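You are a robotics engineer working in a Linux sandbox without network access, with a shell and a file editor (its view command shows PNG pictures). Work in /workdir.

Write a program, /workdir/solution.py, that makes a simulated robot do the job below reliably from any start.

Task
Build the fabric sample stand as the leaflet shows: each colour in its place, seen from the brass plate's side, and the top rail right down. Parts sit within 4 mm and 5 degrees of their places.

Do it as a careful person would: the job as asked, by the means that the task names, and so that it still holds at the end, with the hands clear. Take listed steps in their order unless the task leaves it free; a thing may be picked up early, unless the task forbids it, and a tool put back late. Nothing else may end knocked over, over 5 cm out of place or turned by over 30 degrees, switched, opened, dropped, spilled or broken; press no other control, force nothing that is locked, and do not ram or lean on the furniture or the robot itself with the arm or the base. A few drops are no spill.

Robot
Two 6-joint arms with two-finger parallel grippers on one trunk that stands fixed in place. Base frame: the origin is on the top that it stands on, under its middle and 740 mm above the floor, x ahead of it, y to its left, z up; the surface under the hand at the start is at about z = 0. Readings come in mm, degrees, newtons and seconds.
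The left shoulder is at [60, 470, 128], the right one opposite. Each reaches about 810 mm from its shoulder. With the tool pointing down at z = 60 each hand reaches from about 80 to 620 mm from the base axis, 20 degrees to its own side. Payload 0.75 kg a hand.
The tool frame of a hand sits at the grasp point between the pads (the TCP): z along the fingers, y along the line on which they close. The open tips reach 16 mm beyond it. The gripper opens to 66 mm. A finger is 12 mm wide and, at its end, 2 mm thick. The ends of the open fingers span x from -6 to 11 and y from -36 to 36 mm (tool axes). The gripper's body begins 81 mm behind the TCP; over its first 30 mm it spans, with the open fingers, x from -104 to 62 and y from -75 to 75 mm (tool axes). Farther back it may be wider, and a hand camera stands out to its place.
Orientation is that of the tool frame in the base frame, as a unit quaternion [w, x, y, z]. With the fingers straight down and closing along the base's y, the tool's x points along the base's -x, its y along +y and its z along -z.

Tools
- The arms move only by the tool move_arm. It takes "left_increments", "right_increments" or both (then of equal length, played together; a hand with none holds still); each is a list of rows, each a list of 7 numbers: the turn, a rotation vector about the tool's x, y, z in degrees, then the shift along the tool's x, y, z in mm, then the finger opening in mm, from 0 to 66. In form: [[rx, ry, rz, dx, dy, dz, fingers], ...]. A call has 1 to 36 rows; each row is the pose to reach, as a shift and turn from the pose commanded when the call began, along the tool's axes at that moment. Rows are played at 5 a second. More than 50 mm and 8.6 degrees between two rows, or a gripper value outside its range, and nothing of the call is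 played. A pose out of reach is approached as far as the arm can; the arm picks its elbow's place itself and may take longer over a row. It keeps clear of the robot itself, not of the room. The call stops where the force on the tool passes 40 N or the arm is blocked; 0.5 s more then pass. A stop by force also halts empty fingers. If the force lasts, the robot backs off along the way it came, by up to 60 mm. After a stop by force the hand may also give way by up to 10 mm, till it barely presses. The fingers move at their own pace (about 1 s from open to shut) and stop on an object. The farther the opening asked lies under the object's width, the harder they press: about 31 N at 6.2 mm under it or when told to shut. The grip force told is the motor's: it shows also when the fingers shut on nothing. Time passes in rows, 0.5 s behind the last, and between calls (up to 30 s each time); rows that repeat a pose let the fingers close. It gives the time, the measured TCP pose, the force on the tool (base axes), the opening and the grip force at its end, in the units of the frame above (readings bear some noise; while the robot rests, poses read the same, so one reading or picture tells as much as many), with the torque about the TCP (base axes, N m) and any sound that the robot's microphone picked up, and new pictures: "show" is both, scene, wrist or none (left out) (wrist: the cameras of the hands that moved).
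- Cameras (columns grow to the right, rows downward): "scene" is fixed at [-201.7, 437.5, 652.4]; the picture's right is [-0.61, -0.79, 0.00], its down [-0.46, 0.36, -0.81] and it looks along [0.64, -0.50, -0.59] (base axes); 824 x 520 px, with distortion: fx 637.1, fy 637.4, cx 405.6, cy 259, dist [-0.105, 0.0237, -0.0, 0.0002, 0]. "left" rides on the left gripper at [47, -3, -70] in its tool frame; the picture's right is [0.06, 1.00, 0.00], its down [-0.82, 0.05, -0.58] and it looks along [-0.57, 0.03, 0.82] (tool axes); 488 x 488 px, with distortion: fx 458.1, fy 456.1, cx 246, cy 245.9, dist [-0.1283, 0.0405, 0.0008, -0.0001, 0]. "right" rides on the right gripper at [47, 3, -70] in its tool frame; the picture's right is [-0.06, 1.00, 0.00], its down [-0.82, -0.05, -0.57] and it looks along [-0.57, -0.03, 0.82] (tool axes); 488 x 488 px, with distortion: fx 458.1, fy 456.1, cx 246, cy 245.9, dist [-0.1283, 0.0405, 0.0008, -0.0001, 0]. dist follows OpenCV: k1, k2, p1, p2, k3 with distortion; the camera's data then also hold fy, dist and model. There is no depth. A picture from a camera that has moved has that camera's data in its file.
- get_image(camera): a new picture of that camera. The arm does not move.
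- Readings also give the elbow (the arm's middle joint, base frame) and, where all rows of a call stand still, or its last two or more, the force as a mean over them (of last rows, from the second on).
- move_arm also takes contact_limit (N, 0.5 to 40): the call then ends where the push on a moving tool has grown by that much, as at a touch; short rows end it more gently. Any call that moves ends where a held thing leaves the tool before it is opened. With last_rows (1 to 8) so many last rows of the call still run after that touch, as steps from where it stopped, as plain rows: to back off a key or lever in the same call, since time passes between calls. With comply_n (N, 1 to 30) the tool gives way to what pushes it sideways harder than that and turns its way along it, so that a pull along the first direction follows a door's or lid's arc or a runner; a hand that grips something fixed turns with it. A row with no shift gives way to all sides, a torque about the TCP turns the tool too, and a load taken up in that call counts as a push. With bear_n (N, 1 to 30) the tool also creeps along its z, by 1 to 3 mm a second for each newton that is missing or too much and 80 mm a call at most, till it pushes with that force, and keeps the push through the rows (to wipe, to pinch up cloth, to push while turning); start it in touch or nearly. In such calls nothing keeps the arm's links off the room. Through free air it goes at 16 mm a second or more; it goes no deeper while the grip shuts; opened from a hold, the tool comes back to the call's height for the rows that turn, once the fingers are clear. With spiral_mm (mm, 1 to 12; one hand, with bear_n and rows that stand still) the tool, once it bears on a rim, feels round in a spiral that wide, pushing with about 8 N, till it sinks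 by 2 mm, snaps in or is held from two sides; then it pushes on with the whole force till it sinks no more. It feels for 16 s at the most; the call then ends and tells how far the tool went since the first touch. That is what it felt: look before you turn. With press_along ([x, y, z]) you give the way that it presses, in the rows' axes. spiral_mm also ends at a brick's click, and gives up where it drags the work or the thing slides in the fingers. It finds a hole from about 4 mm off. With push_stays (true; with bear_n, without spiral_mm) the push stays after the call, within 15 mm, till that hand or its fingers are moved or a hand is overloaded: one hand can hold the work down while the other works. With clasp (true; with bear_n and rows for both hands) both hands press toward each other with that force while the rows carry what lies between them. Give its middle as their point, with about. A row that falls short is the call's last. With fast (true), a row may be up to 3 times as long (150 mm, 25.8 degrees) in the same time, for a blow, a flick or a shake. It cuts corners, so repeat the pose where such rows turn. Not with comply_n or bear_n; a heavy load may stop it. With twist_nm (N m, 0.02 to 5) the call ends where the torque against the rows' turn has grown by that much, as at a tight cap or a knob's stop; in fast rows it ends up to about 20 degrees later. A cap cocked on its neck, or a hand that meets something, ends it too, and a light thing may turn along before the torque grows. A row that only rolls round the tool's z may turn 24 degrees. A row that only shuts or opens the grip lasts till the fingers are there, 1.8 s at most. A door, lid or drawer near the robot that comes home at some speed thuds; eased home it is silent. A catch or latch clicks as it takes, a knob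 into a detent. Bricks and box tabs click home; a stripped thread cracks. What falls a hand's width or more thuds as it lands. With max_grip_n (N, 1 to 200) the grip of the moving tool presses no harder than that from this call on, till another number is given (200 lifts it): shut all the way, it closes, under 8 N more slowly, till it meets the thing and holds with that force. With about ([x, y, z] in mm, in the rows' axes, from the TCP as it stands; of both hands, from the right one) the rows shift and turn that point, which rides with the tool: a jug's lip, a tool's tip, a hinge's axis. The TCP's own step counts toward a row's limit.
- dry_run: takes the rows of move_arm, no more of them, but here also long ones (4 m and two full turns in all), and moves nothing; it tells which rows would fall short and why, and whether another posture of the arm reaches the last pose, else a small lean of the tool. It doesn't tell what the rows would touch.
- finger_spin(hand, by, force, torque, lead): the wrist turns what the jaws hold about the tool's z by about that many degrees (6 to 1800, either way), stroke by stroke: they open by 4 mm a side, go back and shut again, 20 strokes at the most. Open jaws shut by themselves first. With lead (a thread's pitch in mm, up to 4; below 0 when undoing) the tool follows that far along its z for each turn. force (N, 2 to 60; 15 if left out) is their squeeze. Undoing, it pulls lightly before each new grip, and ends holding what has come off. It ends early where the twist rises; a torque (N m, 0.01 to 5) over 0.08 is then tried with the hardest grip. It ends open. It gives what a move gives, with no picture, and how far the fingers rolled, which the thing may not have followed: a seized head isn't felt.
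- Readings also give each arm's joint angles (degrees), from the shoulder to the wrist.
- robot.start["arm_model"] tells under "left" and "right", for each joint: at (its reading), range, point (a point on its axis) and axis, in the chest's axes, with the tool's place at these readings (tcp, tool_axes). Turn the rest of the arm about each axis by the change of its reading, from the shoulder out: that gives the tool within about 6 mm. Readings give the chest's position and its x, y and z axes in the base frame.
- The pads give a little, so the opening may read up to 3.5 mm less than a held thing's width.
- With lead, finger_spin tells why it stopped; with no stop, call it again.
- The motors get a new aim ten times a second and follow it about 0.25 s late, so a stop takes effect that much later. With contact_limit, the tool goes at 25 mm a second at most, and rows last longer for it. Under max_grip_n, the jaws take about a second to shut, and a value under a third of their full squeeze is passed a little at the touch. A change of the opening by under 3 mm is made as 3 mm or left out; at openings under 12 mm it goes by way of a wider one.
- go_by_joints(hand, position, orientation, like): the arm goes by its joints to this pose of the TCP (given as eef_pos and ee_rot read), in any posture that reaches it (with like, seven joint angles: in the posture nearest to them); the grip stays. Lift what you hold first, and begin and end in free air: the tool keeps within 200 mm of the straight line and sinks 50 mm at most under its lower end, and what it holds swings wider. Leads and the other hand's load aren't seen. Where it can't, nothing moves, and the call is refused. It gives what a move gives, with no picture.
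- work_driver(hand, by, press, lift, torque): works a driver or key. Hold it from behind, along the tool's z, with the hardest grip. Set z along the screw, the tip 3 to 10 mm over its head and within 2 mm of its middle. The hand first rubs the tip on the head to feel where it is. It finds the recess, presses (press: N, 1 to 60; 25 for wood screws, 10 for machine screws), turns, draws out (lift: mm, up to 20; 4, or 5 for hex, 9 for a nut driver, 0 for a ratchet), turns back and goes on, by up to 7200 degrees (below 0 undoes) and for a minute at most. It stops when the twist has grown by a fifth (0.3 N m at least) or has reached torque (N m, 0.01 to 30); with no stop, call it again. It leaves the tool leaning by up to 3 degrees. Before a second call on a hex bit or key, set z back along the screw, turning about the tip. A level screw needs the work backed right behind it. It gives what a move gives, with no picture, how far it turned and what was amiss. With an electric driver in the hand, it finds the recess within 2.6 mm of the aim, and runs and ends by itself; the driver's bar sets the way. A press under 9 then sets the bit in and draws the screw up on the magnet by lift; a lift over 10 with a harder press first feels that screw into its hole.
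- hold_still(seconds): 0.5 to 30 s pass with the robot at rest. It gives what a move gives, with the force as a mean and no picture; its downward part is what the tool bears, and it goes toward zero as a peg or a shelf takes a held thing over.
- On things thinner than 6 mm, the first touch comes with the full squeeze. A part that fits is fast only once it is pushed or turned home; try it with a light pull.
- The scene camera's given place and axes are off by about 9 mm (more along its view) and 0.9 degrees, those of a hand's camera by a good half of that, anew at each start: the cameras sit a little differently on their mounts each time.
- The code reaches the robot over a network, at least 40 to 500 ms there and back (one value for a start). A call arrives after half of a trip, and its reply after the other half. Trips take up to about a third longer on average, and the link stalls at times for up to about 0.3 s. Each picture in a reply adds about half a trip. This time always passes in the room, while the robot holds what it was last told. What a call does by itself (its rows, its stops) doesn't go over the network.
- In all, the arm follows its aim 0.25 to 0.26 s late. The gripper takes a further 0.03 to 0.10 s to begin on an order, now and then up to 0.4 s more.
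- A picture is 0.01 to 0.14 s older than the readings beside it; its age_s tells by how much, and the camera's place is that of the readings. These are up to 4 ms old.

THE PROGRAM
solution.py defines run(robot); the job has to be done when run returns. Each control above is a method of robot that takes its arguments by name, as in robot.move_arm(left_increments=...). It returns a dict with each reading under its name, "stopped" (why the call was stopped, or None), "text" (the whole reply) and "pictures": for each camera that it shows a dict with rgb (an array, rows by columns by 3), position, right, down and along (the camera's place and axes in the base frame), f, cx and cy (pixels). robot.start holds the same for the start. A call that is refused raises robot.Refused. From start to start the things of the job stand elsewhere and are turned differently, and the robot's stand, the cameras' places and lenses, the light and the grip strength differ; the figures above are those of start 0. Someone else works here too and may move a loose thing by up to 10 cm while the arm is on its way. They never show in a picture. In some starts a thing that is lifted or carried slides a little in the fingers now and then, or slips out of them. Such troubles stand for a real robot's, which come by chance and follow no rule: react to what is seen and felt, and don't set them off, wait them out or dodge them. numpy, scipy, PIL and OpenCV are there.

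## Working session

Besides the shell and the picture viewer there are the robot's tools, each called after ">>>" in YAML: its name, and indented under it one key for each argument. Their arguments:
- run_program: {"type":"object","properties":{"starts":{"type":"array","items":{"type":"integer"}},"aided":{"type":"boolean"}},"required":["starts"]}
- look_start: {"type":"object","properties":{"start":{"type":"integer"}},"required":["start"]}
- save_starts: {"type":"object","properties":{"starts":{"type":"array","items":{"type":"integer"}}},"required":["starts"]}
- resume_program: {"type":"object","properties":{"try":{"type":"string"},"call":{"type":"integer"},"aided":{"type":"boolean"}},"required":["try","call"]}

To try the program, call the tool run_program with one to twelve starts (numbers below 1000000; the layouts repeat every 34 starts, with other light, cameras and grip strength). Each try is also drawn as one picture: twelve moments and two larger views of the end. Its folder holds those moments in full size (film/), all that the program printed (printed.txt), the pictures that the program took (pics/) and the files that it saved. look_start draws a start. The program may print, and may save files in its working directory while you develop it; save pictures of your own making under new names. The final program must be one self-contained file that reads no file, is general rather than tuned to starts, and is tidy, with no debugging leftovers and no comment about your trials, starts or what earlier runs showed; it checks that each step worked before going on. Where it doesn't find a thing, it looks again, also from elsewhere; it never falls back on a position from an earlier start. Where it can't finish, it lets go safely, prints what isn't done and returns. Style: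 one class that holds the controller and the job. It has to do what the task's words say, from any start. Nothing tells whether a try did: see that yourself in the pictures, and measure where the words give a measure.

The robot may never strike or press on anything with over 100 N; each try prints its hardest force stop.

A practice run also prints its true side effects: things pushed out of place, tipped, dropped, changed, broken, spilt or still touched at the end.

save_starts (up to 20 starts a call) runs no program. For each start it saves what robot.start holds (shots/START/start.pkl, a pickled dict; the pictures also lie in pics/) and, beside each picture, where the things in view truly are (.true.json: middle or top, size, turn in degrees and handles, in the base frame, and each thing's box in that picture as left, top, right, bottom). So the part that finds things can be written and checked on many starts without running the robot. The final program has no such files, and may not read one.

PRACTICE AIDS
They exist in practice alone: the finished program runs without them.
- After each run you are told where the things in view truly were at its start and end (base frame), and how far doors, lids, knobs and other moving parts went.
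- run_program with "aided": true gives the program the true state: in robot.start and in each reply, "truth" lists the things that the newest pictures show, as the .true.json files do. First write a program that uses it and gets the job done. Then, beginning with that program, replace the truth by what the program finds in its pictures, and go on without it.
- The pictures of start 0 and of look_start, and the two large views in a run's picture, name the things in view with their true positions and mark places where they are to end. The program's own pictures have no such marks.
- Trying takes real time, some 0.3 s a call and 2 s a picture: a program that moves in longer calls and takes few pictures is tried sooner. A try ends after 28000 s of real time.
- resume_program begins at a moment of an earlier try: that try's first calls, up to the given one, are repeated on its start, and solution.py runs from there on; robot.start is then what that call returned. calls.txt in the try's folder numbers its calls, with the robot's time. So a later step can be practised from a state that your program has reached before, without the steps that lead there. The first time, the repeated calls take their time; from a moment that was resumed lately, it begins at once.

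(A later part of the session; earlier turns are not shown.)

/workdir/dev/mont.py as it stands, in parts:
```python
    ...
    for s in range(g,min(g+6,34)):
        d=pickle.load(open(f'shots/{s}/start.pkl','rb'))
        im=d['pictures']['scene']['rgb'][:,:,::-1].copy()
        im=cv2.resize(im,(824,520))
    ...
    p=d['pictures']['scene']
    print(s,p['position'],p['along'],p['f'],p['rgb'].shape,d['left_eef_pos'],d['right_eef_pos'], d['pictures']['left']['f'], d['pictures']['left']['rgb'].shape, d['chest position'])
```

```bash
cd /workdir; python3 - <<'E'
import json
for s in range(34):
    T=json.load(open(f'shots/{s}/pics/000_scene.true.json'))['things']
    out=[]
    from collections import defaultdict
    g=defaultdict(list)
    for t in T: g[t['name']].append(t)
    print('--',s, {k:len(v) for k,v in g.items()})
    for k,v in g.items():
        if k in('grooved post',): print('   post',v[0]['size'],v[0]['yaw'],[tuple(int(x) for x in t['centre'][:2]) for t in v])
        elif k=='fabric tile':
            print('   tile',v[0]['size'],sorted(set(t['yaw'] for t in v)),[tuple(int(x) for x in t['centre'][:2]) for t in sorted(v,key=lambda t:(t['centre'][1]>0,t['centre'][0]))])
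        elif k in('top rail','sample stand base','sample stand leaflet') or 'holder' in k or 'rack' in k:
            for t in v: print('  ',k,t['centre'],t['size'],t['yaw'],t['tilt'])
E
```

```text
-- 0 {'grooved post': 5, 'fabric tile': 8, 'top rail': 1, 'sample stand base': 1, 'tile holder': 1}
   post [20.0, 22.0, 146.0] -115.0 [(587, 253), (567, 210), (547, 166), (527, 123), (507, 79)]
   tile [57.0, 12.0, 57.0] [-111.0, -105.0] [(260, -378), (305, -394), (350, -411), (394, -428), (283, 213), (329, 201), (375, 188), (422, 176)]
   top rail [468.0, -137.0, 10.0] [306.0, 34.0, 20.0] 85.0 0
   sample stand base [335.0, -100.0, 17.0] [340.0, 100.0, 34.0] -90.0 0
   tile holder [352.0, 195.0, 10.0] [78.0, 190.0, 20.0] -105.0 0
-- 1 {'grooved post': 3, 'fabric tile': 8, 'top rail': 1, 'sample stand base': 1, 'tile holder': 1, 'sample stand leaflet': 1, 'model vase': 1}
   post [20.0, 22.0, 146.0] -112.0 [(578, 267), (559, 222), (541, 178)]
   tile [57.0, 12.0, 57.0] [-100.0, -88.0] [(163, -346), (211, -354), (258, -362), (305, -370), (180, 142), (228, 144), (276, 145), (324, 146)]
   top rail [451.0, -226.0, 10.0] [306.0, 34.0, 20.0] -87.0 0
   sample stand base [335.0, -100.0, 17.0] [340.0, 100.0, 34.0] -90.0 0
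   tile holder [252.0, 144.0, 10.0] [78.0, 190.0, 20.0] -88.0 0
   sample stand leaflet [626.0, -181.0, 133.0] [420.0, 193.0, 265.0] -91.0 0
-- 2 {'grooved post': 5, 'fabric tile': 8, 'top rail': 1, 'model vase': 1, 'model drawer': 1}
   post [20.0, 22.0, 146.0] -79.0 [(509, 309), (518, 262), (527, 214), (536, 167), (545, 120)]
   tile [57.0, 12.0, 57.0] [-90.0, -66.0] [(234, -296), (282, -296), (330, -295), (378, -295), (221, 202), (265, 221), (309, 240), (353, 259)]
   top rail [453.0, -282.0, 10.0] [306.0, 34.0, 20.0] -97.0 0
-- 3 {'grooved post': 5, 'fabric tile': 8, 'top rail': 1, 'tile holder': 1, 'post holder': 1}
   post [20.0, 22.0, 146.0] -96.0 [(477, 391), (472, 344), (468, 296), (463, 248), (458, 200)]
   tile [57.0, 12.0, 57.0] [-123.0, -95.0] [(219, -239), (259, -265), (299, -291), (340, -317), (188, 248), (236, 243), (284, 239), (332, 235)]
   top rail [424.0, -185.0, 10.0] [306.0, 34.0, 20.0] -93.0 0
   tile holder [279.0, -278.0, 10.0] [78.0, 190.0, 20.0] -123.0 0
   post holder [468.0, 296.0, 14.0] [240.0, 60.0, 28.0] -96.0 0
-- 4 {'grooved post': 5, 'fabric tile': 8, 'top rail': 1, 'sample stand base': 1, 'tile holder': 1}
   post [20.0, 22.0, 146.0] -98.0 [(550, 263), (543, 215), (537, 168), (530, 120), (524, 73)]
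   tile [57.0, 12.0, 57.0] [-113.0, -97.0] [(217, -330), (265, -335), (313, -341), (360, -346), (240, 196), (284, 177), (328, 158), (372, 139)]
   top rail [466.0, -249.0, 10.0] [306.0, 34.0, 20.0] -91.0 0
   sample stand base [335.0, -100.0, 17.0] [340.0, 100.0, 34.0] -90.0 0
   tile holder [306.0, 168.0, 10.0] [78.0, 190.0, 20.0] -113.0 0
-- 5 {'grooved post': 5, 'fabric tile': 8, 'top rail': 1, 'model vase': 1, 'tile holder': 1}
   post [20.0, 22.0, 146.0] -85.0 [(475, 321), (479, 274), (483, 226), (487, 178), (491, 130)]
   tile [57.0, 12.0, 57.0] [-116.0, -114.0] [(189, -299), (233, -319), (277, -338), (320, -358), (169, 260), (212, 239), (255, 218), (298, 197)]
   top rail [478.0, -161.0, 10.0] [306.0, 34.0, 20.0] -90.0 0
   tile holder [255.0, -329.0, 10.0] [78.0, 190.0, 20.0] -114.0 0
-- 6 {'grooved post': 5, 'fabric tile': 8, 'top rail': 1, 'tile holder': 1, 'model drawer': 1}
   post [20.0, 22.0, 146.0] -78.0 [(475, 336), (485, 289), (495, 242), (505, 195), (514, 148)]
   tile [57.0, 12.0, 57.0] [-94.0, -88.0] [(211, -311), (259, -314), (307, -317), (355, -320), (252, 233), (300, 235), (348, 237), (396, 239)]
   top rail [445.0, -167.0, 10.0] [306.0, 34.0, 20.0] -83.0 0
   tile holder [283.0, -315.0, 10.0] [78.0, 190.0, 20.0] -94.0 0
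-- 7 {'grooved post': 5, 'fabric tile': 8, 'top rail': 1, 'tile holder': 1, 'model vase': 1}
   post [20.0, 22.0, 146.0] -84.0 [(480, 360), (485, 312), (489, 265), (494, 217), (499, 169)]
   tile [57.0, 12.0, 57.0] [-89.0, -88.0] [(214, -359), (262, -359), (310, -358), (358, -357), (192, 183), (240, 185), (288, 186), (336, 188)]
   top rail [460.0, -322.0, 10.0] [306.0, 34.0, 20.0] -87.0 0
   tile holder [286.0, -358.0, 10.0] [78.0, 190.0, 20.0] -89.0 0
-- 8 {'grooved post': 5, 'fabric tile': 8, 'top rail': 1, 'model drawer': 1, 'model window': 1}
   post [20.0, 22.0, 146.0] -87.0 [(535, 313), (537, 265), (540, 217), (543, 169), (546, 121)]
   tile [57.0, 12.0, 57.0] [-116.0, -73.0] [(271, -308), (315, -329), (358, -350), (401, -371), (314, 228), (360, 242), (406, 255), (452, 269)]
   top rail [476.0, -272.0, 10.0] [306.0, 34.0, 20.0] -91.0 0
-- 9 {'grooved post': 5, 'fabric tile': 8, 'top rail': 1, 'tile holder': 2}
   post [20.0, 22.0, 146.0] -77.0 [(497, 313), (508, 266), (519, 220), (530, 173), (541, 126)]
   tile [57.0, 12.0, 57.0] [-112.0, -75.0] [(232, -297), (277, -315), (322, -333), (366, -350), (237, 185), (283, 197), (329, 210), (376, 222)]
   top rail [462.0, -221.0, 10.0] [306.0, 34.0, 20.0] -86.0 0
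   tile holder [299.0, -324.0, 10.0] [78.0, 190.0, 20.0] -112.0 0
   tile holder [306.0, 204.0, 10.0] [78.0, 190.0, 20.0] -75.0 0
-- 10 {'grooved post': 5, 'fabric tile': 8, 'top rail': 1, 'tile holder': 1, 'model vase': 1}
   post [20.0, 22.0, 146.0] -108.0 [(553, 253), (538, 207), (523, 161), (508, 116), (493, 70)]
   tile [57.0, 12.0, 57.0] [-95.0, -87.0] [(152, -360), (200, -365), (248, -369), (296, -373), (196, 155), (244, 157), (292, 160), (340, 162)]
   top rail [433.0, -305.0, 10.0] [306.0, 34.0, 20.0] -88.0 0
   tile holder [268.0, 158.0, 10.0] [78.0, 190.0, 20.0] -87.0 0
-- 11 {'grooved post': 5, 'fabric tile': 8, 'top rail': 1, 'tile holder': 1, 'model vase': 1}
   post [20.0, 22.0, 146.0] -70.0 [(501, 315), (518, 270), (534, 225), (551, 180), (568, 135)]
   tile [57.0, 12.0, 57.0] [-119.0, -66.0] [(267, -367), (311, -348), (355, -328), (399, -309), (182, 267), (224, 244), (266, 221), (308, 198)]
   top rail [483.0, -236.0, 10.0] [306.0, 34.0, 20.0] -91.0 0
   tile holder [333.0, -338.0, 10.0] [78.0, 190.0, 20.0] -66.0 0
-- 12 {'grooved post': 5, 'fabric tile': 6, 'top rail': 1, 'tile holder': 2, 'model vase': 1, 'model drawer': 1}
   post [20.0, 22.0, 146.0] -90.0 [(509, 314), (509, 266), (510, 218), (510, 170), (510, 122)]
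   tile [57.0, 12.0, 57.0] [-100.0, -95.0] [(165, -342), (213, -347), (205, 265), (252, 256), (300, 248), (347, 239)]
   top rail [451.0, -236.0, 10.0] [306.0, 34.0, 20.0] -100.0 0
   tile holder [237.0, -349.0, 10.0] [78.0, 190.0, 20.0] -95.0 0
   tile holder [276.0, 252.0, 10.0] [78.0, 190.0, 20.0] -100.0 0
-- 13 {'grooved post': 5, 'fabric tile': 7, 'top rail': 1, 'model drawer': 1, 'model vase': 1, 'post holder': 1}
   post [20.0, 22.0, 146.0] -117.0 [(570, 358), (548, 315), (526, 273), (504, 230), (482, 187)]
   tile [57.0, 12.0, 57.0] [-84.0, -80.0] [(131, -276), (178, -268), (225, -260), (273, -252), (199, 245), (247, 250), (294, 255)]
   top rail [452.0, -145.0, 10.0] [306.0, 34.0, 20.0] -80.0 0
   post holder [526.0, 273.0, 14.0] [240.0, 60.0, 28.0] -117.0 0
-- 14 {'grooved post': 5, 'fabric tile': 8, 'top rail': 1, 'tile holder': 2}
   post [20.0, 22.0, 146.0] -86.0 [(481, 351), (484, 303), (487, 256), (490, 208), (493, 160)]
   tile [57.0, 12.0, 57.0] [-96.0, -87.0] [(194, -286), (241, -283), (289, -280), (337, -278), (252, 214), (299, 209), (347, 204), (395, 198)]
   top rail [464.0, -265.0, 10.0] [306.0, 34.0, 20.0] -83.0 0
   tile holder [265.0, -282.0, 10.0] [78.0, 190.0, 20.0] -87.0 0
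   tile holder [323.0, 206.0, 10.0] [78.0, 190.0, 20.0] -96.0 0
-- 15 {'grooved post': 5, 'fabric tile': 8, 'top rail': 1, 'tile holder': 2}
   post [20.0, 22.0, 146.0] -75.0 [(480, 343), (492, 296), (504, 250), (516, 203), (528, 157)]
   tile [57.0, 12.0, 57.0] [-107.0, -106.0] [(183, -320), (229, -333), (276, -346), (322, -359), (195, 271), (241, 258), (287, 244), (333, 230)]
   top rail [445.0, -143.0, 10.0] [306.0, 34.0, 20.0] -100.0 0
   tile holder [252.0, -340.0, 10.0] [78.0, 190.0, 20.0] -106.0 0
   tile holder [264.0, 251.0, 10.0] [78.0, 190.0, 20.0] -107.0 0
-- 16 {'grooved post': 5, 'fabric tile': 8, 'top rail': 1, 'tile holder': 1, 'model drawer': 1}
   post [20.0, 22.0, 146.0] -89.0 [(489, 355), (490, 307), (491, 259), (492, 211), (493, 163)]
   tile [57.0, 12.0, 57.0] [-108.0, -74.0] [(220, -283), (267, -270), (313, -257), (359, -243), (109, 286), (154, 272), (200, 257), (246, 242)]
   top rail [431.0, -219.0, 10.0] [306.0, 34.0, 20.0] -91.0 0
   tile holder [290.0, -263.0, 10.0] [78.0, 190.0, 20.0] -74.0 0
-- 17 {'grooved post': 5, 'fabric tile': 8, 'top rail': 1, 'tile holder': 1, 'model vase': 1}
   post [20.0, 22.0, 146.0] -72.0 [(500, 321), (515, 275), (530, 229), (545, 184), (559, 138)]
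   tile [57.0, 12.0, 57.0] [-110.0, -107.0] [(275, -319), (321, -333), (367, -347), (413, -361), (144, 243), (189, 227), (234, 210), (279, 193)]
   top rail [480.0, -255.0, 10.0] [306.0, 34.0, 20.0] -90.0 0
   tile holder [344.0, -340.0, 10.0] [78.0, 190.0, 20.0] -107.0 0
-- 18 {'grooved post': 5, 'fabric tile': 8, 'top rail': 1, 'tile holder': 1, 'model vase': 1}
   post [20.0, 22.0, 146.0] -89.0 [(471, 331), (473, 283), (474, 235), (475, 187), (476, 139)]
   tile [57.0, 12.0, 57.0] [-83.0, -79.0] [(227, -371), (275, -366), (323, -360), (370, -355), (166, 190), (213, 200), (260, 209), (307, 219)]
   top rail [462.0, -194.0, 10.0] [306.0, 34.0, 20.0] -79.0 0
   tile holder [299.0, -363.0, 10.0] [78.0, 190.0, 20.0] -83.0 0
-- 19 {'grooved post': 5, 'fabric tile': 8, 'top rail': 1, 'tile holder': 1, 'model vase': 1}
   post [20.0, 22.0, 146.0] -106.0 [(531, 317), (518, 271), (505, 224), (492, 178), (479, 132)]
   tile [57.0, 12.0, 57.0] [-113.0, -100.0] [(239, -311), (286, -319), (333, -327), (381, -335), (194, 269), (238, 250), (282, 231), (326, 212)]
   top rail [458.0, -359.0, 10.0] [306.0, 34.0, 20.0] 89.0 0
   tile holder [310.0, -323.0, 10.0] [78.0, 190.0, 20.0] -100.0 0
-- 20 {'grooved post': 5, 'fabric tile': 8, 'top rail': 1, 'model vase': 1, 'tile holder': 1}
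   post [20.0, 22.0, 146.0] -71.0 [(478, 319), (494, 273), (510, 228), (526, 183), (542, 137)]
   tile [57.0, 12.0, 57.0] [-114.0, -78.0] [(218, -329), (261, -349), (305, -368), (349, -388), (140, 231), (187, 241), (234, 250), (281, 260)]
   top rail [460.0, -281.0, 10.0] [306.0, 34.0, 20.0] -91.0 0
   tile holder [283.0, -358.0, 10.0] [78.0, 190.0, 20.0] -114.0 0
-- 21 {'grooved post': 5, 'fabric tile': 8, 'top rail': 1, 'tile holder': 1, 'model vase': 1}
   post [20.0, 22.0, 146.0] -107.0 [(529, 385), (515, 339), (501, 293), (487, 247), (473, 202)]
   tile [57.0, 12.0, 57.0] [-96.0, -88.0] [(244, -256), (292, -255), (340, -254), (388, -252), (221, 260), (268, 255), (316, 249), (364, 244)]
   top rail [474.0, -152.0, 10.0] [306.0, 34.0, 20.0] -87.0 0
   tile holder [316.0, -254.0, 10.0] [78.0, 190.0, 20.0] -88.0 0
-- 22 {'grooved post': 5, 'fabric tile': 8, 'top rail': 1, 'sample stand base': 1, 'model vase': 1}
   post [20.0, 22.0, 146.0] -92.0 [(515, 341), (513, 294), (511, 246), (509, 198), (507, 150)]
   tile [57.0, 12.0, 57.0] [-86.0, -63.0] [(132, -297), (180, -293), (228, -289), (276, -286), (145, 195), (188, 217), (231, 239), (273, 261)]
   top rail [449.0, -245.0, 10.0] [306.0, 34.0, 20.0] -97.0 0
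   sample stand base [335.0, -50.0, 17.0] [340.0, 100.0, 34.0] -90.0 0
-- 23 {'grooved post': 5, 'fabric tile': 8, 'top rail': 1, 'tile holder': 1, 'model drawer': 1}
   post [20.0, 22.0, 146.0] -77.0 [(503, 318), (514, 271), (525, 224), (535, 177), (546, 131)]
   tile [57.0, 12.0, 57.0] [-100.0, -84.0] [(206, -344), (253, -353), (300, -362), (348, -370), (276, 197), (324, 203), (372, 208), (419, 213)]
   top rail [439.0, -301.0, 10.0] [306.0, 34.0, 20.0] 94.0 0
   tile holder [277.0, -357.0, 10.0] [78.0, 190.0, 20.0] -100.0 0
-- 24 {'grooved post': 5, 'fabric tile': 8, 'top rail': 1, 'tile holder': 1, 'model drawer': 1}
   post [20.0, 22.0, 146.0] -74.0 [(453, 373), (466, 327), (479, 281), (493, 235), (506, 189)]
   tile [57.0, 12.0, 57.0] [-118.0, -88.0] [(201, -267), (243, -290), (285, -313), (327, -335), (181, 232), (229, 234), (277, 236), (325, 238)]
   top rail [422.0, -154.0, 10.0] [306.0, 34.0, 20.0] 93.0 0
   tile holder [264.0, -301.0, 10.0] [78.0, 190.0, 20.0] -118.0 0
-- 25 {'grooved post': 5, 'fabric tile': 8, 'top rail': 1, 'tile holder': 1, 'model drawer': 1}
   post [20.0, 22.0, 146.0] -92.0 [(482, 330), (480, 282), (478, 234), (477, 186), (475, 138)]
   tile [57.0, 12.0, 57.0] [-105.0, -85.0] [(277, -353), (325, -349), (373, -344), (420, -340), (152, 241), (198, 229), (245, 217), (291, 204)]
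   top rail [481.0, -221.0, 10.0] [306.0, 34.0, 20.0] -90.0 0
   tile holder [349.0, -347.0, 10.0] [78.0, 190.0, 20.0] -85.0 0
-- 26 {'grooved post': 5, 'fabric tile': 8, 'top rail': 1, 'model drawer': 1, 'model vase': 1}
   post [20.0, 22.0, 146.0] -92.0 [(479, 360), (477, 312), (475, 264), (473, 216), (471, 168)]
   tile [57.0, 12.0, 57.0] [-88.0, -65.0] [(88, -293), (132, -272), (175, -252), (219, -232), (85, 275), (133, 277), (181, 279), (229, 281)]
   top rail [406.0, -115.0, 10.0] [306.0, 34.0, 20.0] -96.0 0
-- 27 {'grooved post': 5, 'fabric tile': 8, 'top rail': 1, 'tile holder': 1, 'model vase': 1}
   post [20.0, 22.0, 146.0] -101.0 [(513, 359), (504, 312), (495, 264), (486, 217), (477, 170)]
   tile [57.0, 12.0, 57.0] [-105.0, -96.0] [(174, -335), (220, -348), (267, -360), (313, -372), (257, 214), (304, 210), (352, 205), (400, 201)]
   top rail [460.0, -236.0, 10.0] [306.0, 34.0, 20.0] -92.0 0
   tile holder [243.0, -354.0, 10.0] [78.0, 190.0, 20.0] -105.0 0
-- 28 {'grooved post': 5, 'fabric tile': 8, 'top rail': 1, 'tile holder': 2}
   post [20.0, 22.0, 146.0] -74.0 [(475, 321), (488, 275), (502, 229), (515, 183), (529, 137)]
   tile [57.0, 12.0, 57.0] [-100.0, -82.0] [(229, -310), (277, -304), (325, -298), (372, -291), (178, 255), (225, 247), (272, 238), (319, 230)]
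   top rail [446.0, -263.0, 10.0] [306.0, 34.0, 20.0] -94.0 0
   tile holder [301.0, -301.0, 10.0] [78.0, 190.0, 20.0] -82.0 0
   tile holder [249.0, 242.0, 10.0] [78.0, 190.0, 20.0] -100.0 0
-- 29 {'grooved post': 5, 'fabric tile': 8, 'top rail': 1, 'model drawer': 1, 'model window': 1}
   post [20.0, 22.0, 146.0] -99.0 [(460, 381), (453, 334), (445, 286), (438, 239), (430, 191)]
   tile [57.0, 12.0, 57.0] [-96.0, -76.0] [(208, -276), (255, -265), (302, -253), (348, -242), (188, 258), (236, 253), (283, 248), (331, 243)]
   top rail [425.0, -239.0, 10.0] [306.0, 34.0, 20.0] -87.0 0
-- 30 {'grooved post': 5, 'fabric tile': 8, 'top rail': 1, 'tile holder': 1, 'model drawer': 1}
   post [20.0, 22.0, 146.0] -82.0 [(505, 320), (511, 273), (518, 225), (525, 178), (532, 130)]
   tile [57.0, 12.0, 57.0] [-126.0, -79.0] [(170, -374), (217, -365), (264, -356), (311, -347), (147, 286), (186, 258), (225, 230), (263, 201)]
   top rail [443.0, -309.0, 10.0] [306.0, 34.0, 20.0] -96.0 0
   tile holder [240.0, -361.0, 10.0] [78.0, 190.0, 20.0] -79.0 0
-- 31 {'grooved post': 5, 'fabric tile': 8, 'top rail': 1, 'tile holder': 2}
   post [20.0, 22.0, 146.0] -71.0 [(483, 338), (499, 293), (515, 248), (530, 202), (546, 157)]
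   tile [57.0, 12.0, 57.0] [-104.0, -86.0] [(159, -354), (207, -350), (255, -347), (303, -343), (205, 255), (251, 244), (298, 232), (345, 221)]
   top rail [464.0, -138.0, 10.0] [306.0, 34.0, 20.0] -83.0 0
   tile holder [231.0, -348.0, 10.0] [78.0, 190.0, 20.0] -86.0 0
   tile holder [275.0, 238.0, 10.0] [78.0, 190.0, 20.0] -104.0 0
-- 32 {'grooved post': 5, 'fabric tile': 8, 'top rail': 1, 'model drawer': 1, 'model window': 1}
   post [20.0, 22.0, 146.0] -76.0 [(438, 376), (449, 330), (461, 283), (472, 236), (484, 190)]
   tile [57.0, 12.0, 57.0] [-85.0, -63.0] [(156, -302), (199, -281), (242, -260), (285, -238), (127, 245), (174, 249), (222, 254), (270, 258)]
   top rail [391.0, -83.0, 10.0] [306.0, 34.0, 20.0] -94.0 0
-- 33 {'grooved post': 5, 'fabric tile': 8, 'top rail': 1, 'tile holder': 1, 'model drawer': 1}
   post [20.0, 22.0, 146.0] -84.0 [(513, 313), (518, 265), (523, 218), (529, 170), (534, 122)]
   tile [57.0, 12.0, 57.0] [-109.0, -82.0] [(219, -319), (266, -312), (314, -305), (361, -299), (216, 254), (262, 239), (307, 223), (353, 208)]
   top rail [460.0, -178.0, 10.0] [306.0, 34.0, 20.0] -78.0 0
   tile holder [290.0, -309.0, 10.0] [78.0, 190.0, 20.0] -82.0 0
```

View /workdir/dev/m0.png

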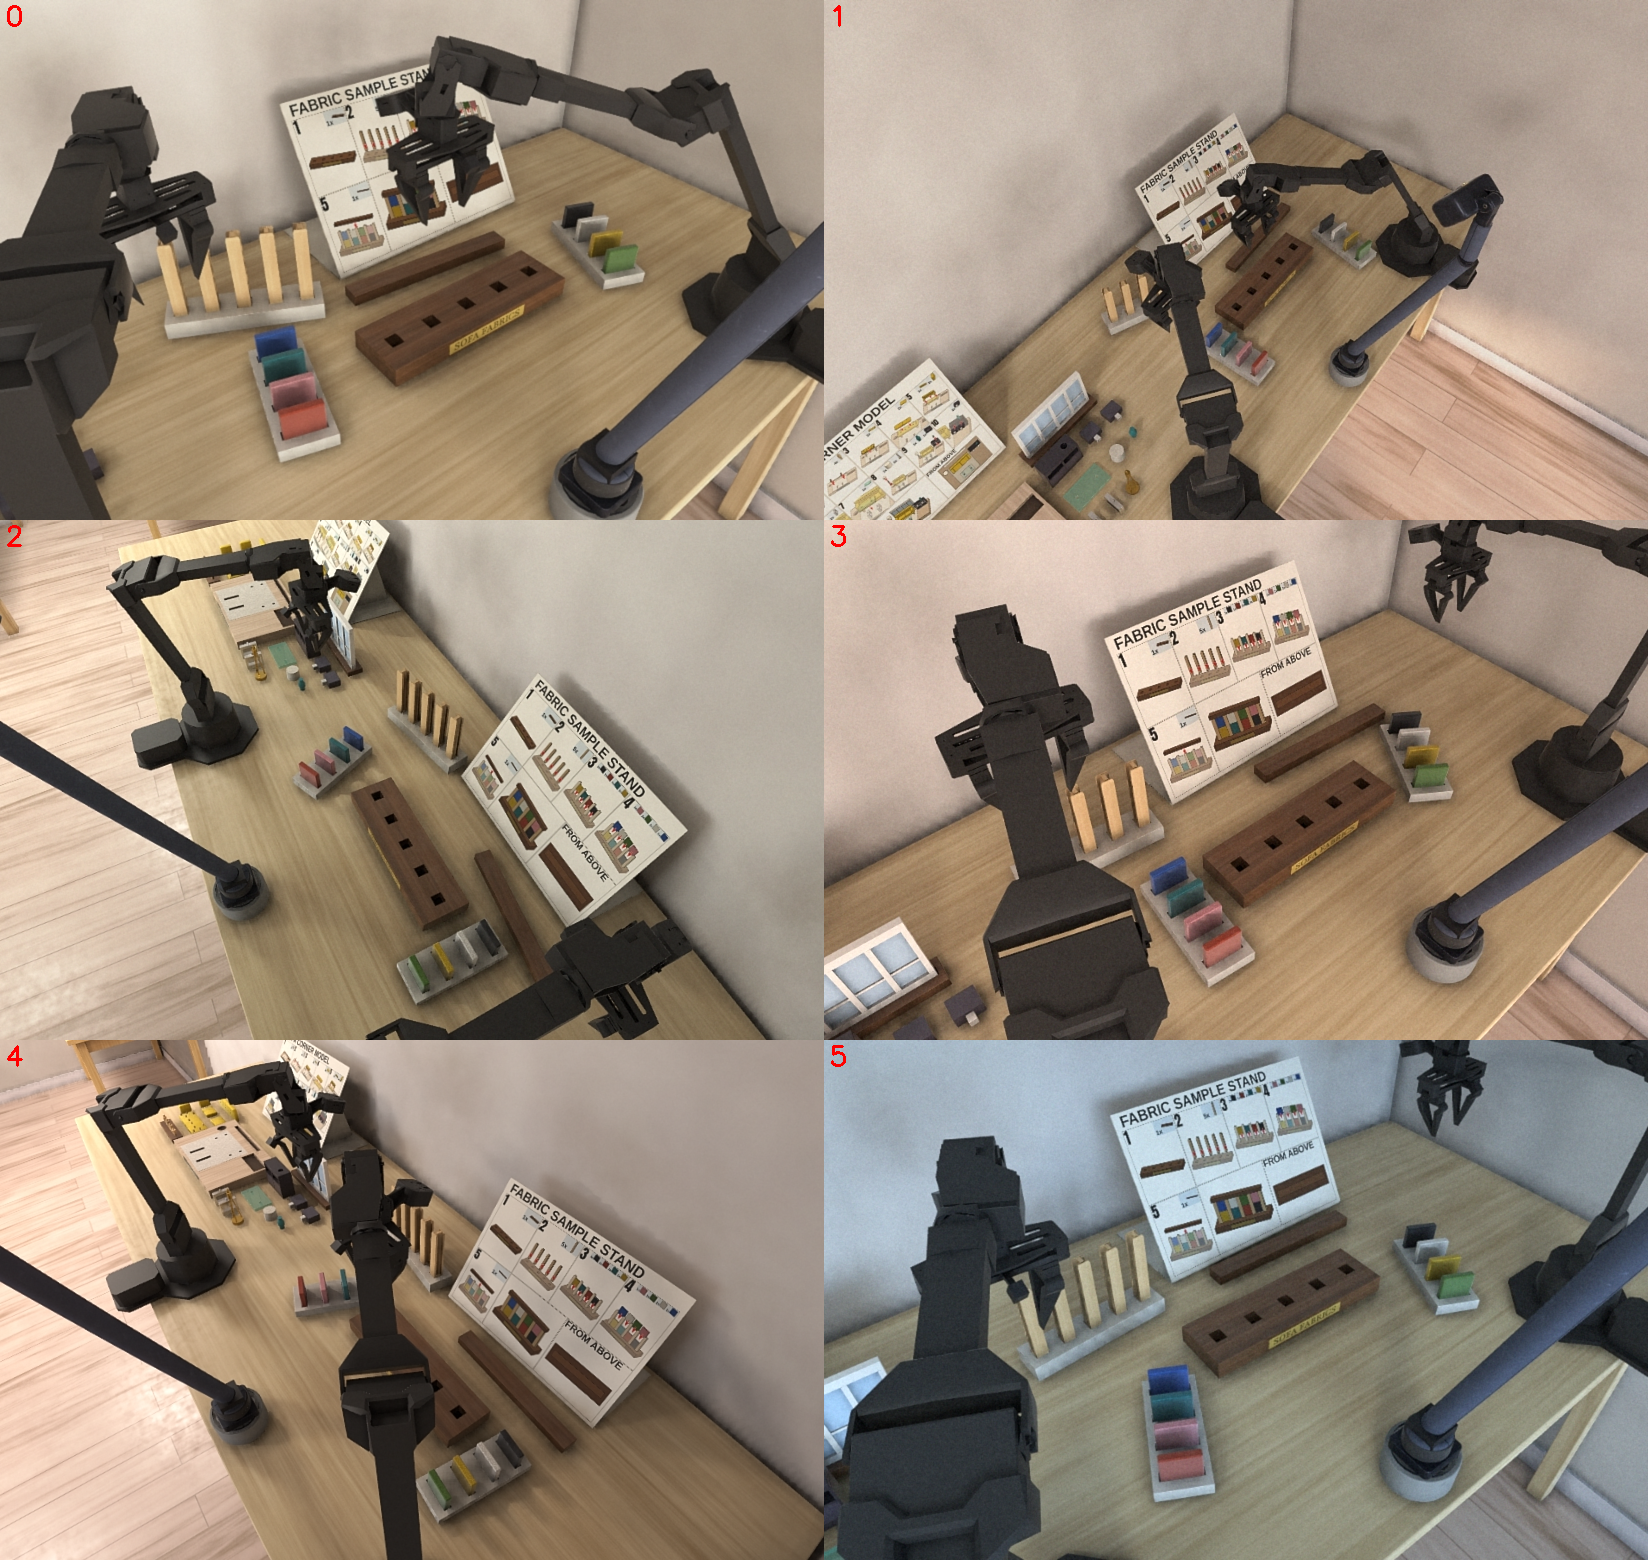

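View /workdir/dev/m12.png

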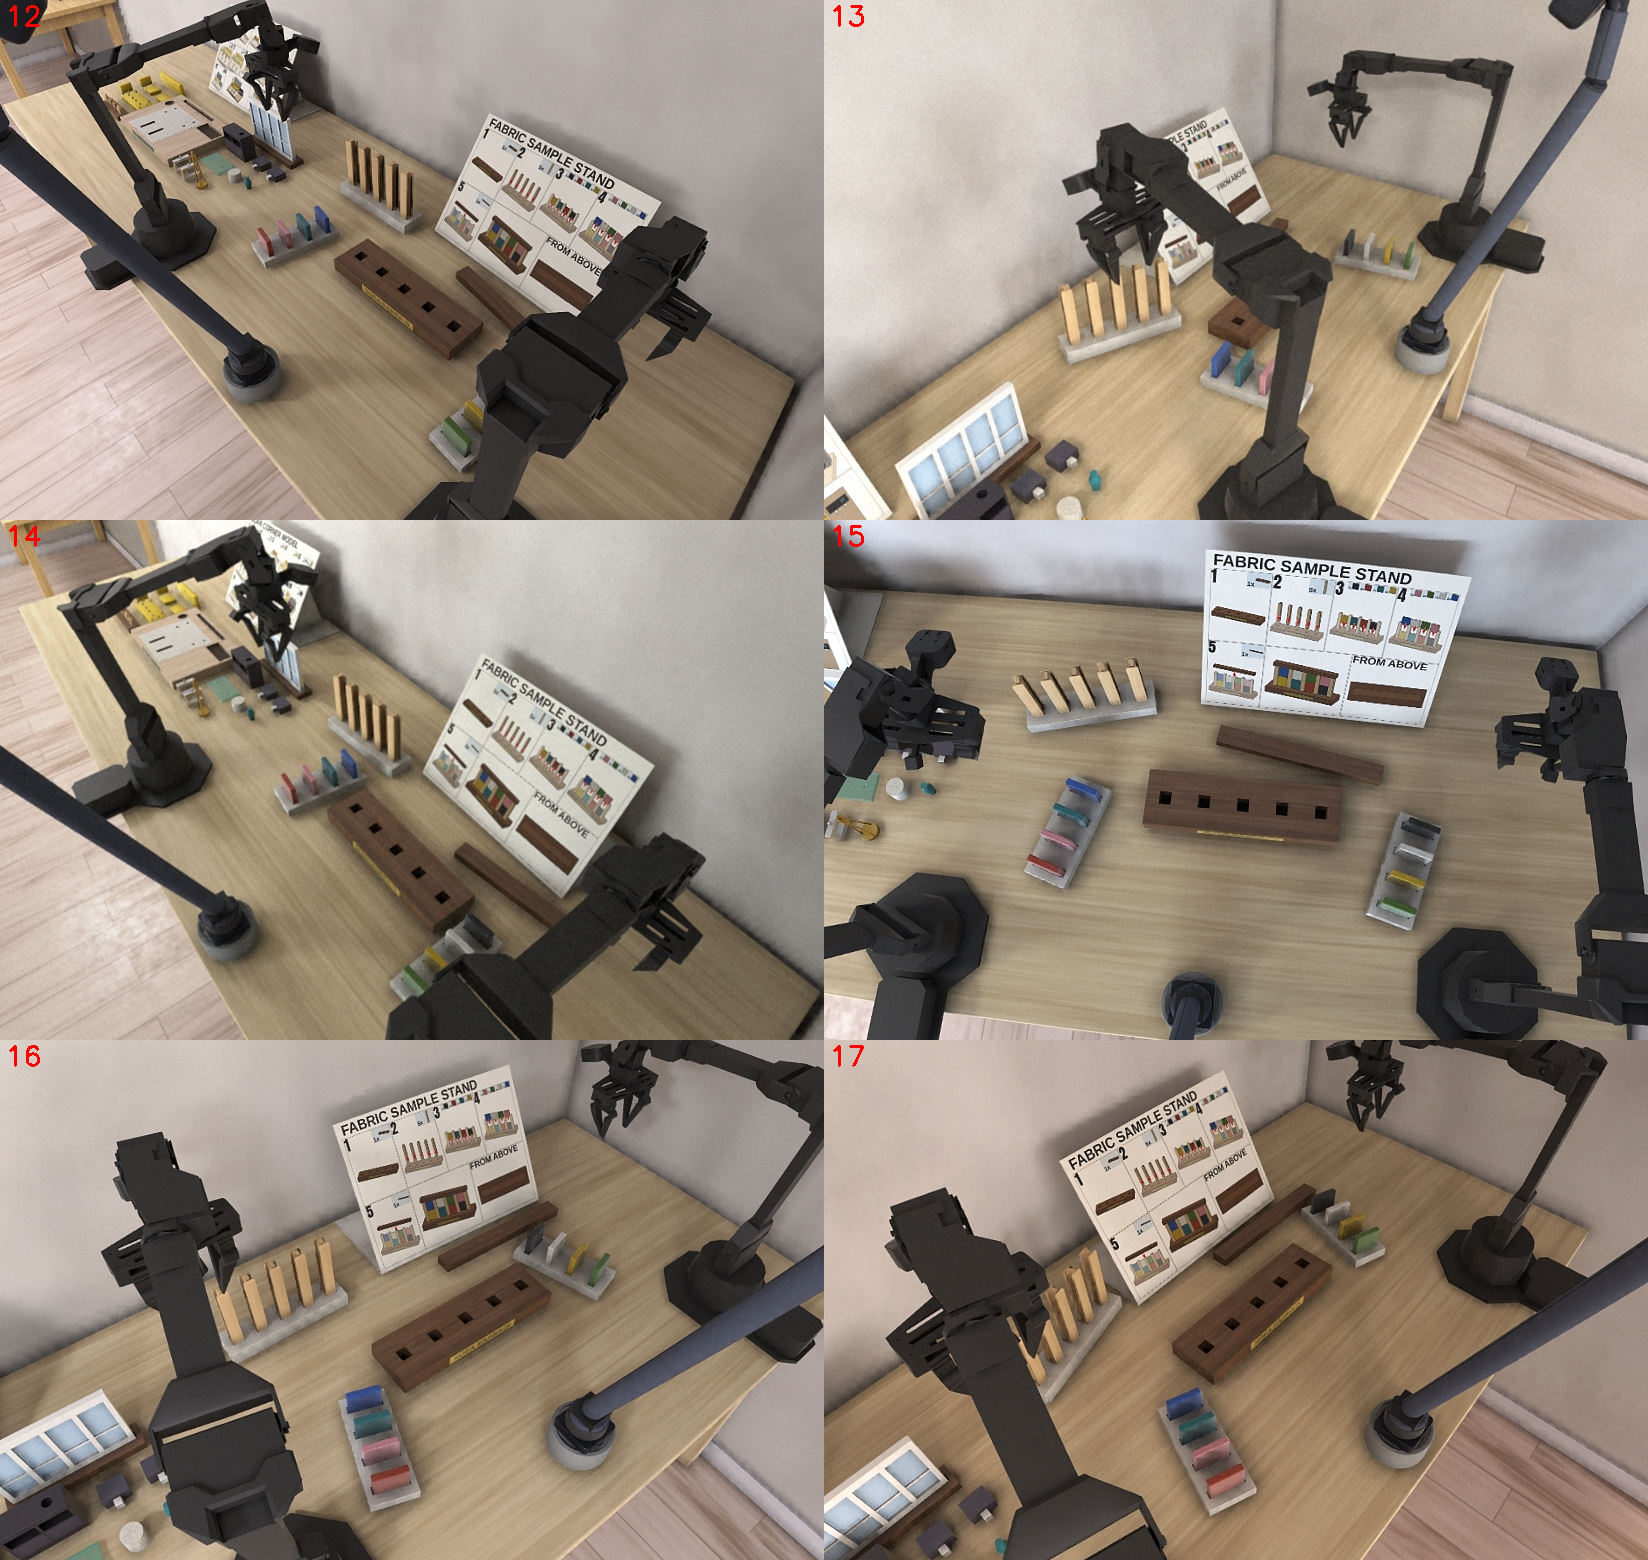

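```bash
cd /workdir; cat > dev/mont2.py <<'E'
import pickle, numpy as np, cv2, json
def proj(p,X):
    R=np.array([p['right'],p['down'],p['along']]); 
    K=np.array([[p['f'],0,p['cx']],[0,p['fy'],p['cy']],[0,0,1]])
    Xc=(X-p['position'])@R.T
    return cv2.projectPoints(Xc,np.zeros(3),np.zeros(3),K,p['dist'])[0].reshape(-1,2)
ims=[]
for s in range(34):
    d=pickle.load(open(f'shots/{s}/start.pkl','rb'))
    p=d['pictures']['scene']
    xs,ys=np.meshgrid(np.arange(720,20,-2.5),np.arange(480,-480,-2.5),indexing='ij')
    X=np.stack([xs.ravel(),ys.ravel(),0*xs.ravel()+30],1)
    uv=proj(p,X).astype(np.float32).reshape(xs.shape+(2,))
    im=cv2.remap(p['rgb'][:,:,::-1],uv[...,0],uv[...,1],cv2.INTER_LINEAR)
    cv2.putText(im,str(s),(5,25),0,0.9,(0,0,255),2)
    ims.append(im)
ims+= [ims[0]*0]*6
cv2.imwrite('dev/top_a.png',np.vstack([np.hstack(ims[i:i+4]) for i in range(0,20,4)]))
cv2.imwrite('dev/top_b.png',np.vstack([np.hstack(ims[i:i+4]) for i in range(20,36,4)]))
E
python3 dev/mont2.py
```

```text
(no output)
```

View /workdir/dev/top_a.png

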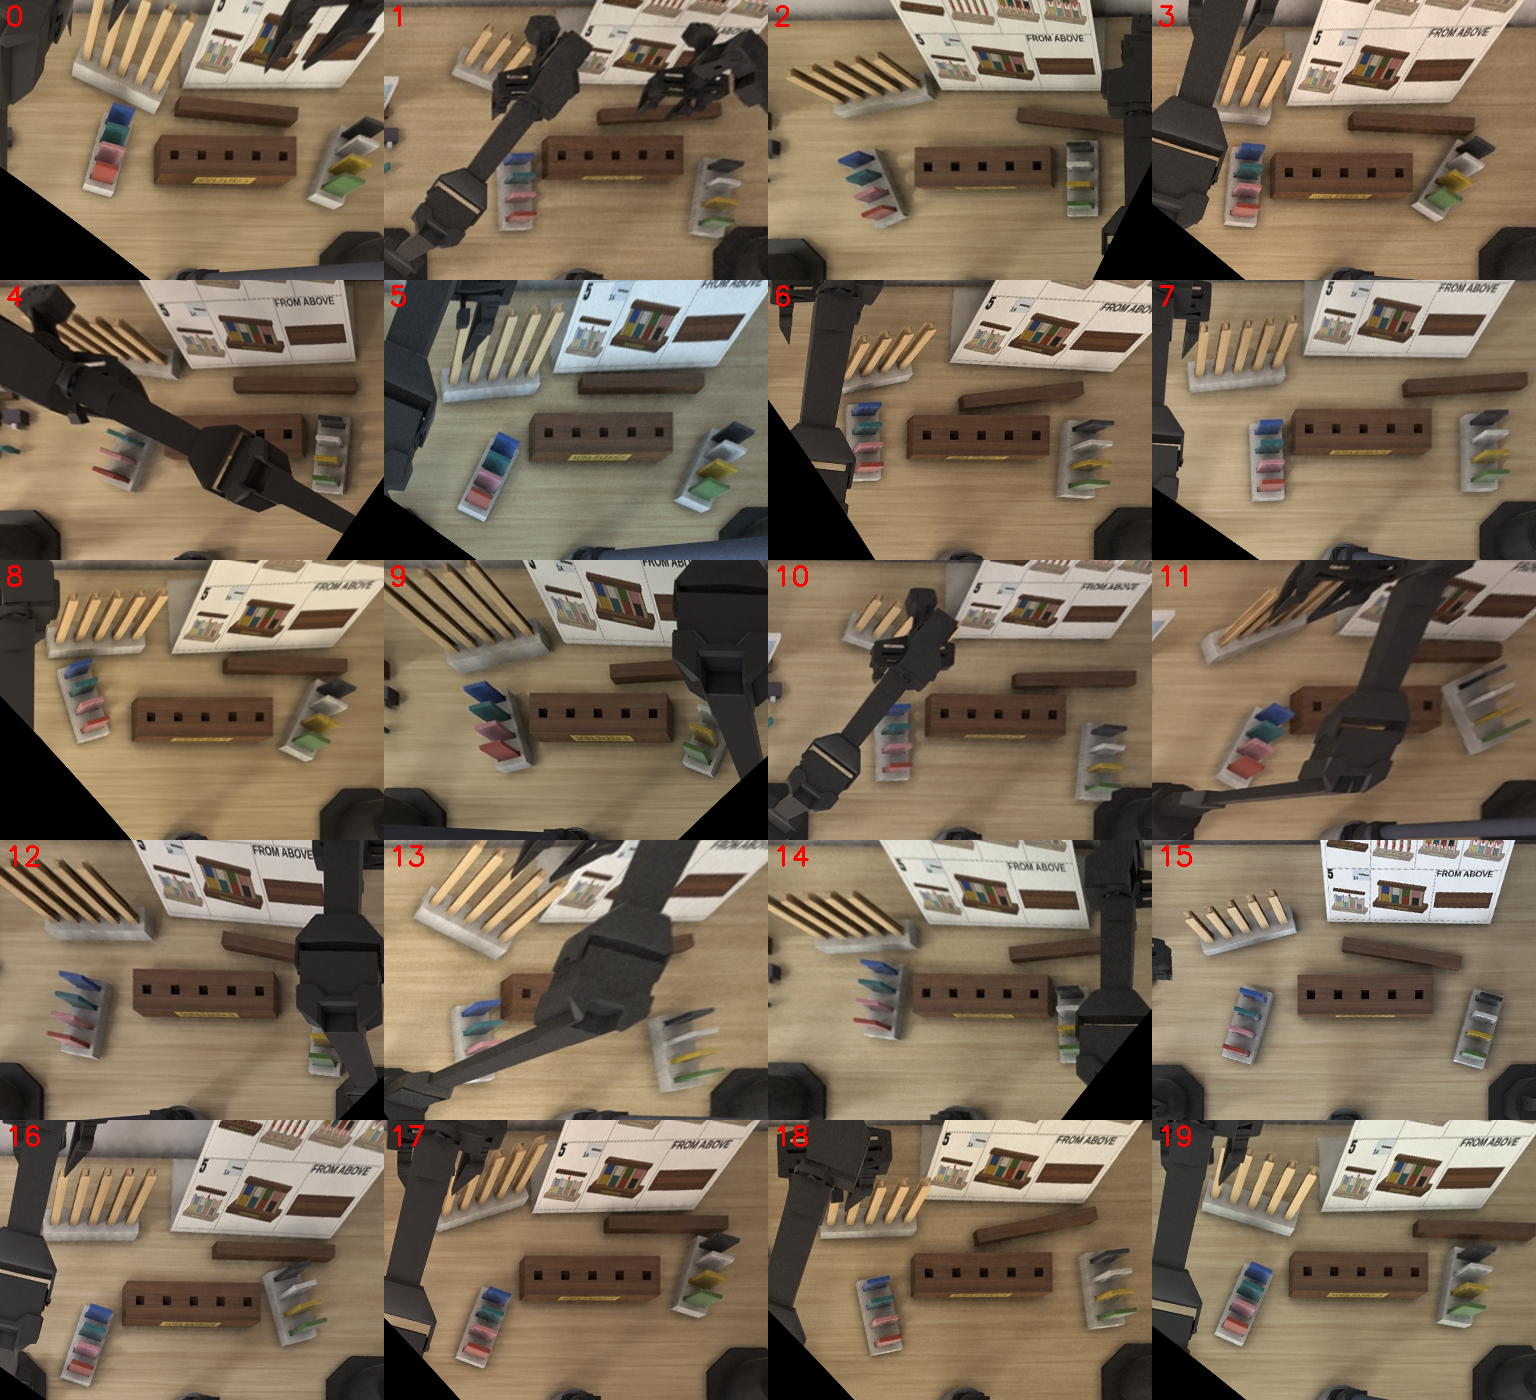

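View /workdir/dev/top_b.png

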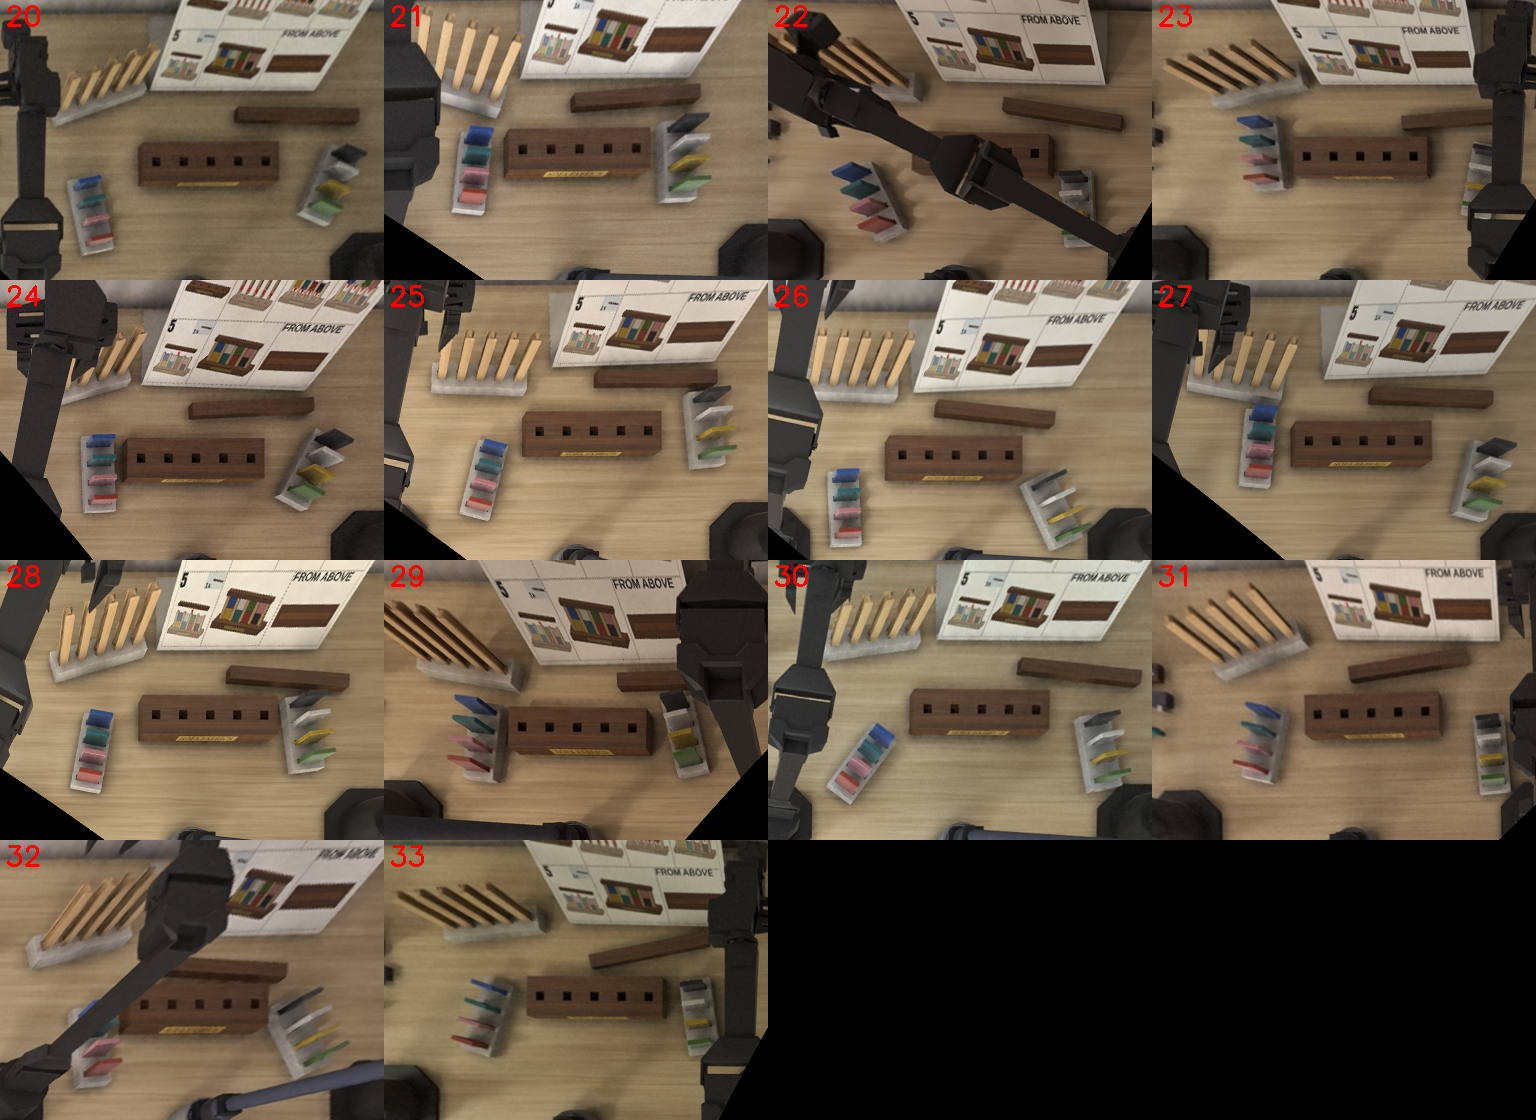

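```bash
cd /workdir; cat > dev/lib0.py <<'E'
import numpy as np, pickle, time
from scipy.spatial.transform import Rotation as Rot
DOWN=np.diag([-1.,1,-1])
def Rz(d): return Rot.from_euler('z',d,degrees=True).as_matrix()
def Ry(d): return Rot.from_euler('y',d,degrees=True).as_matrix()
def Rx(d): return Rot.from_euler('x',d,degrees=True).as_matrix()
class B:
    def __init__(s,robot):
        s.r=robot; s.last=robot.start; s.log=[]; s.cmd={}; s.grip={}
        for h in('left','right'):
            s.cmd[h]=s.pose(h); s.grip[h]=66.
        s.rec('start',robot.start)
    def rec(s,tag,r):
        s.last=r; s.log.append((tag,dict(r),{h:(p.copy(),R.copy()) for h,(p,R) in s.cmd.items()}))
    def save(s): pickle.dump(s.log,open('log.pkl','wb'))
    def pose(s,h):
        q=s.last[h+'_ee_rot']
        return np.array(s.last[h+'_eef_pos'],float),Rot.from_quat([q[1],q[2],q[3],q[0]]).as_matrix()
    def move(s,h,p=None,R=None,g=None,step=40,hold=1,tag='',**kw):
        p0,R0=s.cmd[h]
        p=p0 if p is None else np.array(p,float); R=R0 if R is None else R
        g=s.grip[h] if g is None else g
        rv=Rot.from_matrix(R0.T@R).as_rotvec(degrees=True); d=R0.T@(p-p0)
        n=int(max(1,np.ceil(np.linalg.norm(d)/step),np.ceil(np.linalg.norm(rv)/8)))
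        rows=[[*(rv*min(1,(i+1)/n)),*(d*min(1,(i+1)/n)),g] for i in range(n+hold)]
        rows=[[float(x) for x in r] for r in rows]
        r=s.r.move_arm(**{h+'_increments':rows},**kw)
        s.cmd[h]=(p,R); s.grip[h]=g
        s.rec(tag,r)
        pm,Rm=s.pose(h)
        print(tag,h,'t',r['t'],'cmd',p.round(1),'err',(pm-p).round(1),Rot.from_matrix(Rm@R.T).as_rotvec(degrees=True).round(1),'F',r[h+'_ft_force'],'g',r[h+'_opening'],r['stopped'])
        return r
E
cat dev/lib0.py > solution.py; cat >> solution.py <<'E'
def run(robot):
    b=B(robot)
    print(robot.start.keys())
    print(robot.start['truth'])
    try:
        r=b.move('right',[400,-180,300],Ry(-25)@DOWN,show='wrist',tag='leaf1'); print(r['text']); print(r.keys())
        b.move('right',[480,-180,180],Ry(-25)@DOWN,show='wrist',tag='leaf2')
        b.move('right',[520,-260,260],Ry(-25)@DOWN,show='wrist',tag='leaf3')
        b.move('right',[520,-100,260],Ry(-25)@DOWN,show='wrist',tag='leaf4')
        b.move('right',[300,-100,250],DOWN,show='wrist',tag='base1')
        b.move('right',[300,-100,150],DOWN,show='wrist',tag='base2')
        b.move('right',[320,-100,80],DOWN,show='wrist',tag='base3')
        b.move('right',[250,-400,200],DOWN,show='wrist',tag='tiles')
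        b.move('right',[260,-378,90],Rz(-21)@DOWN,show='wrist',tag='tiles')
        b.move('left',[450,200,280],DOWN,show='wrist',tag='posts')
        b.move('left',[520,166,200],Rz(-25)@DOWN,show='wrist',tag='posts')
        b.move('left',[520,166,200],Rz(20)@DOWN,show='wrist',tag='posts')
        b.move('left',[480,130,190],Rz(-70)@DOWN,show='both',tag='posts')
    finally:
        b.save()
E
```

```text
(no output)
```

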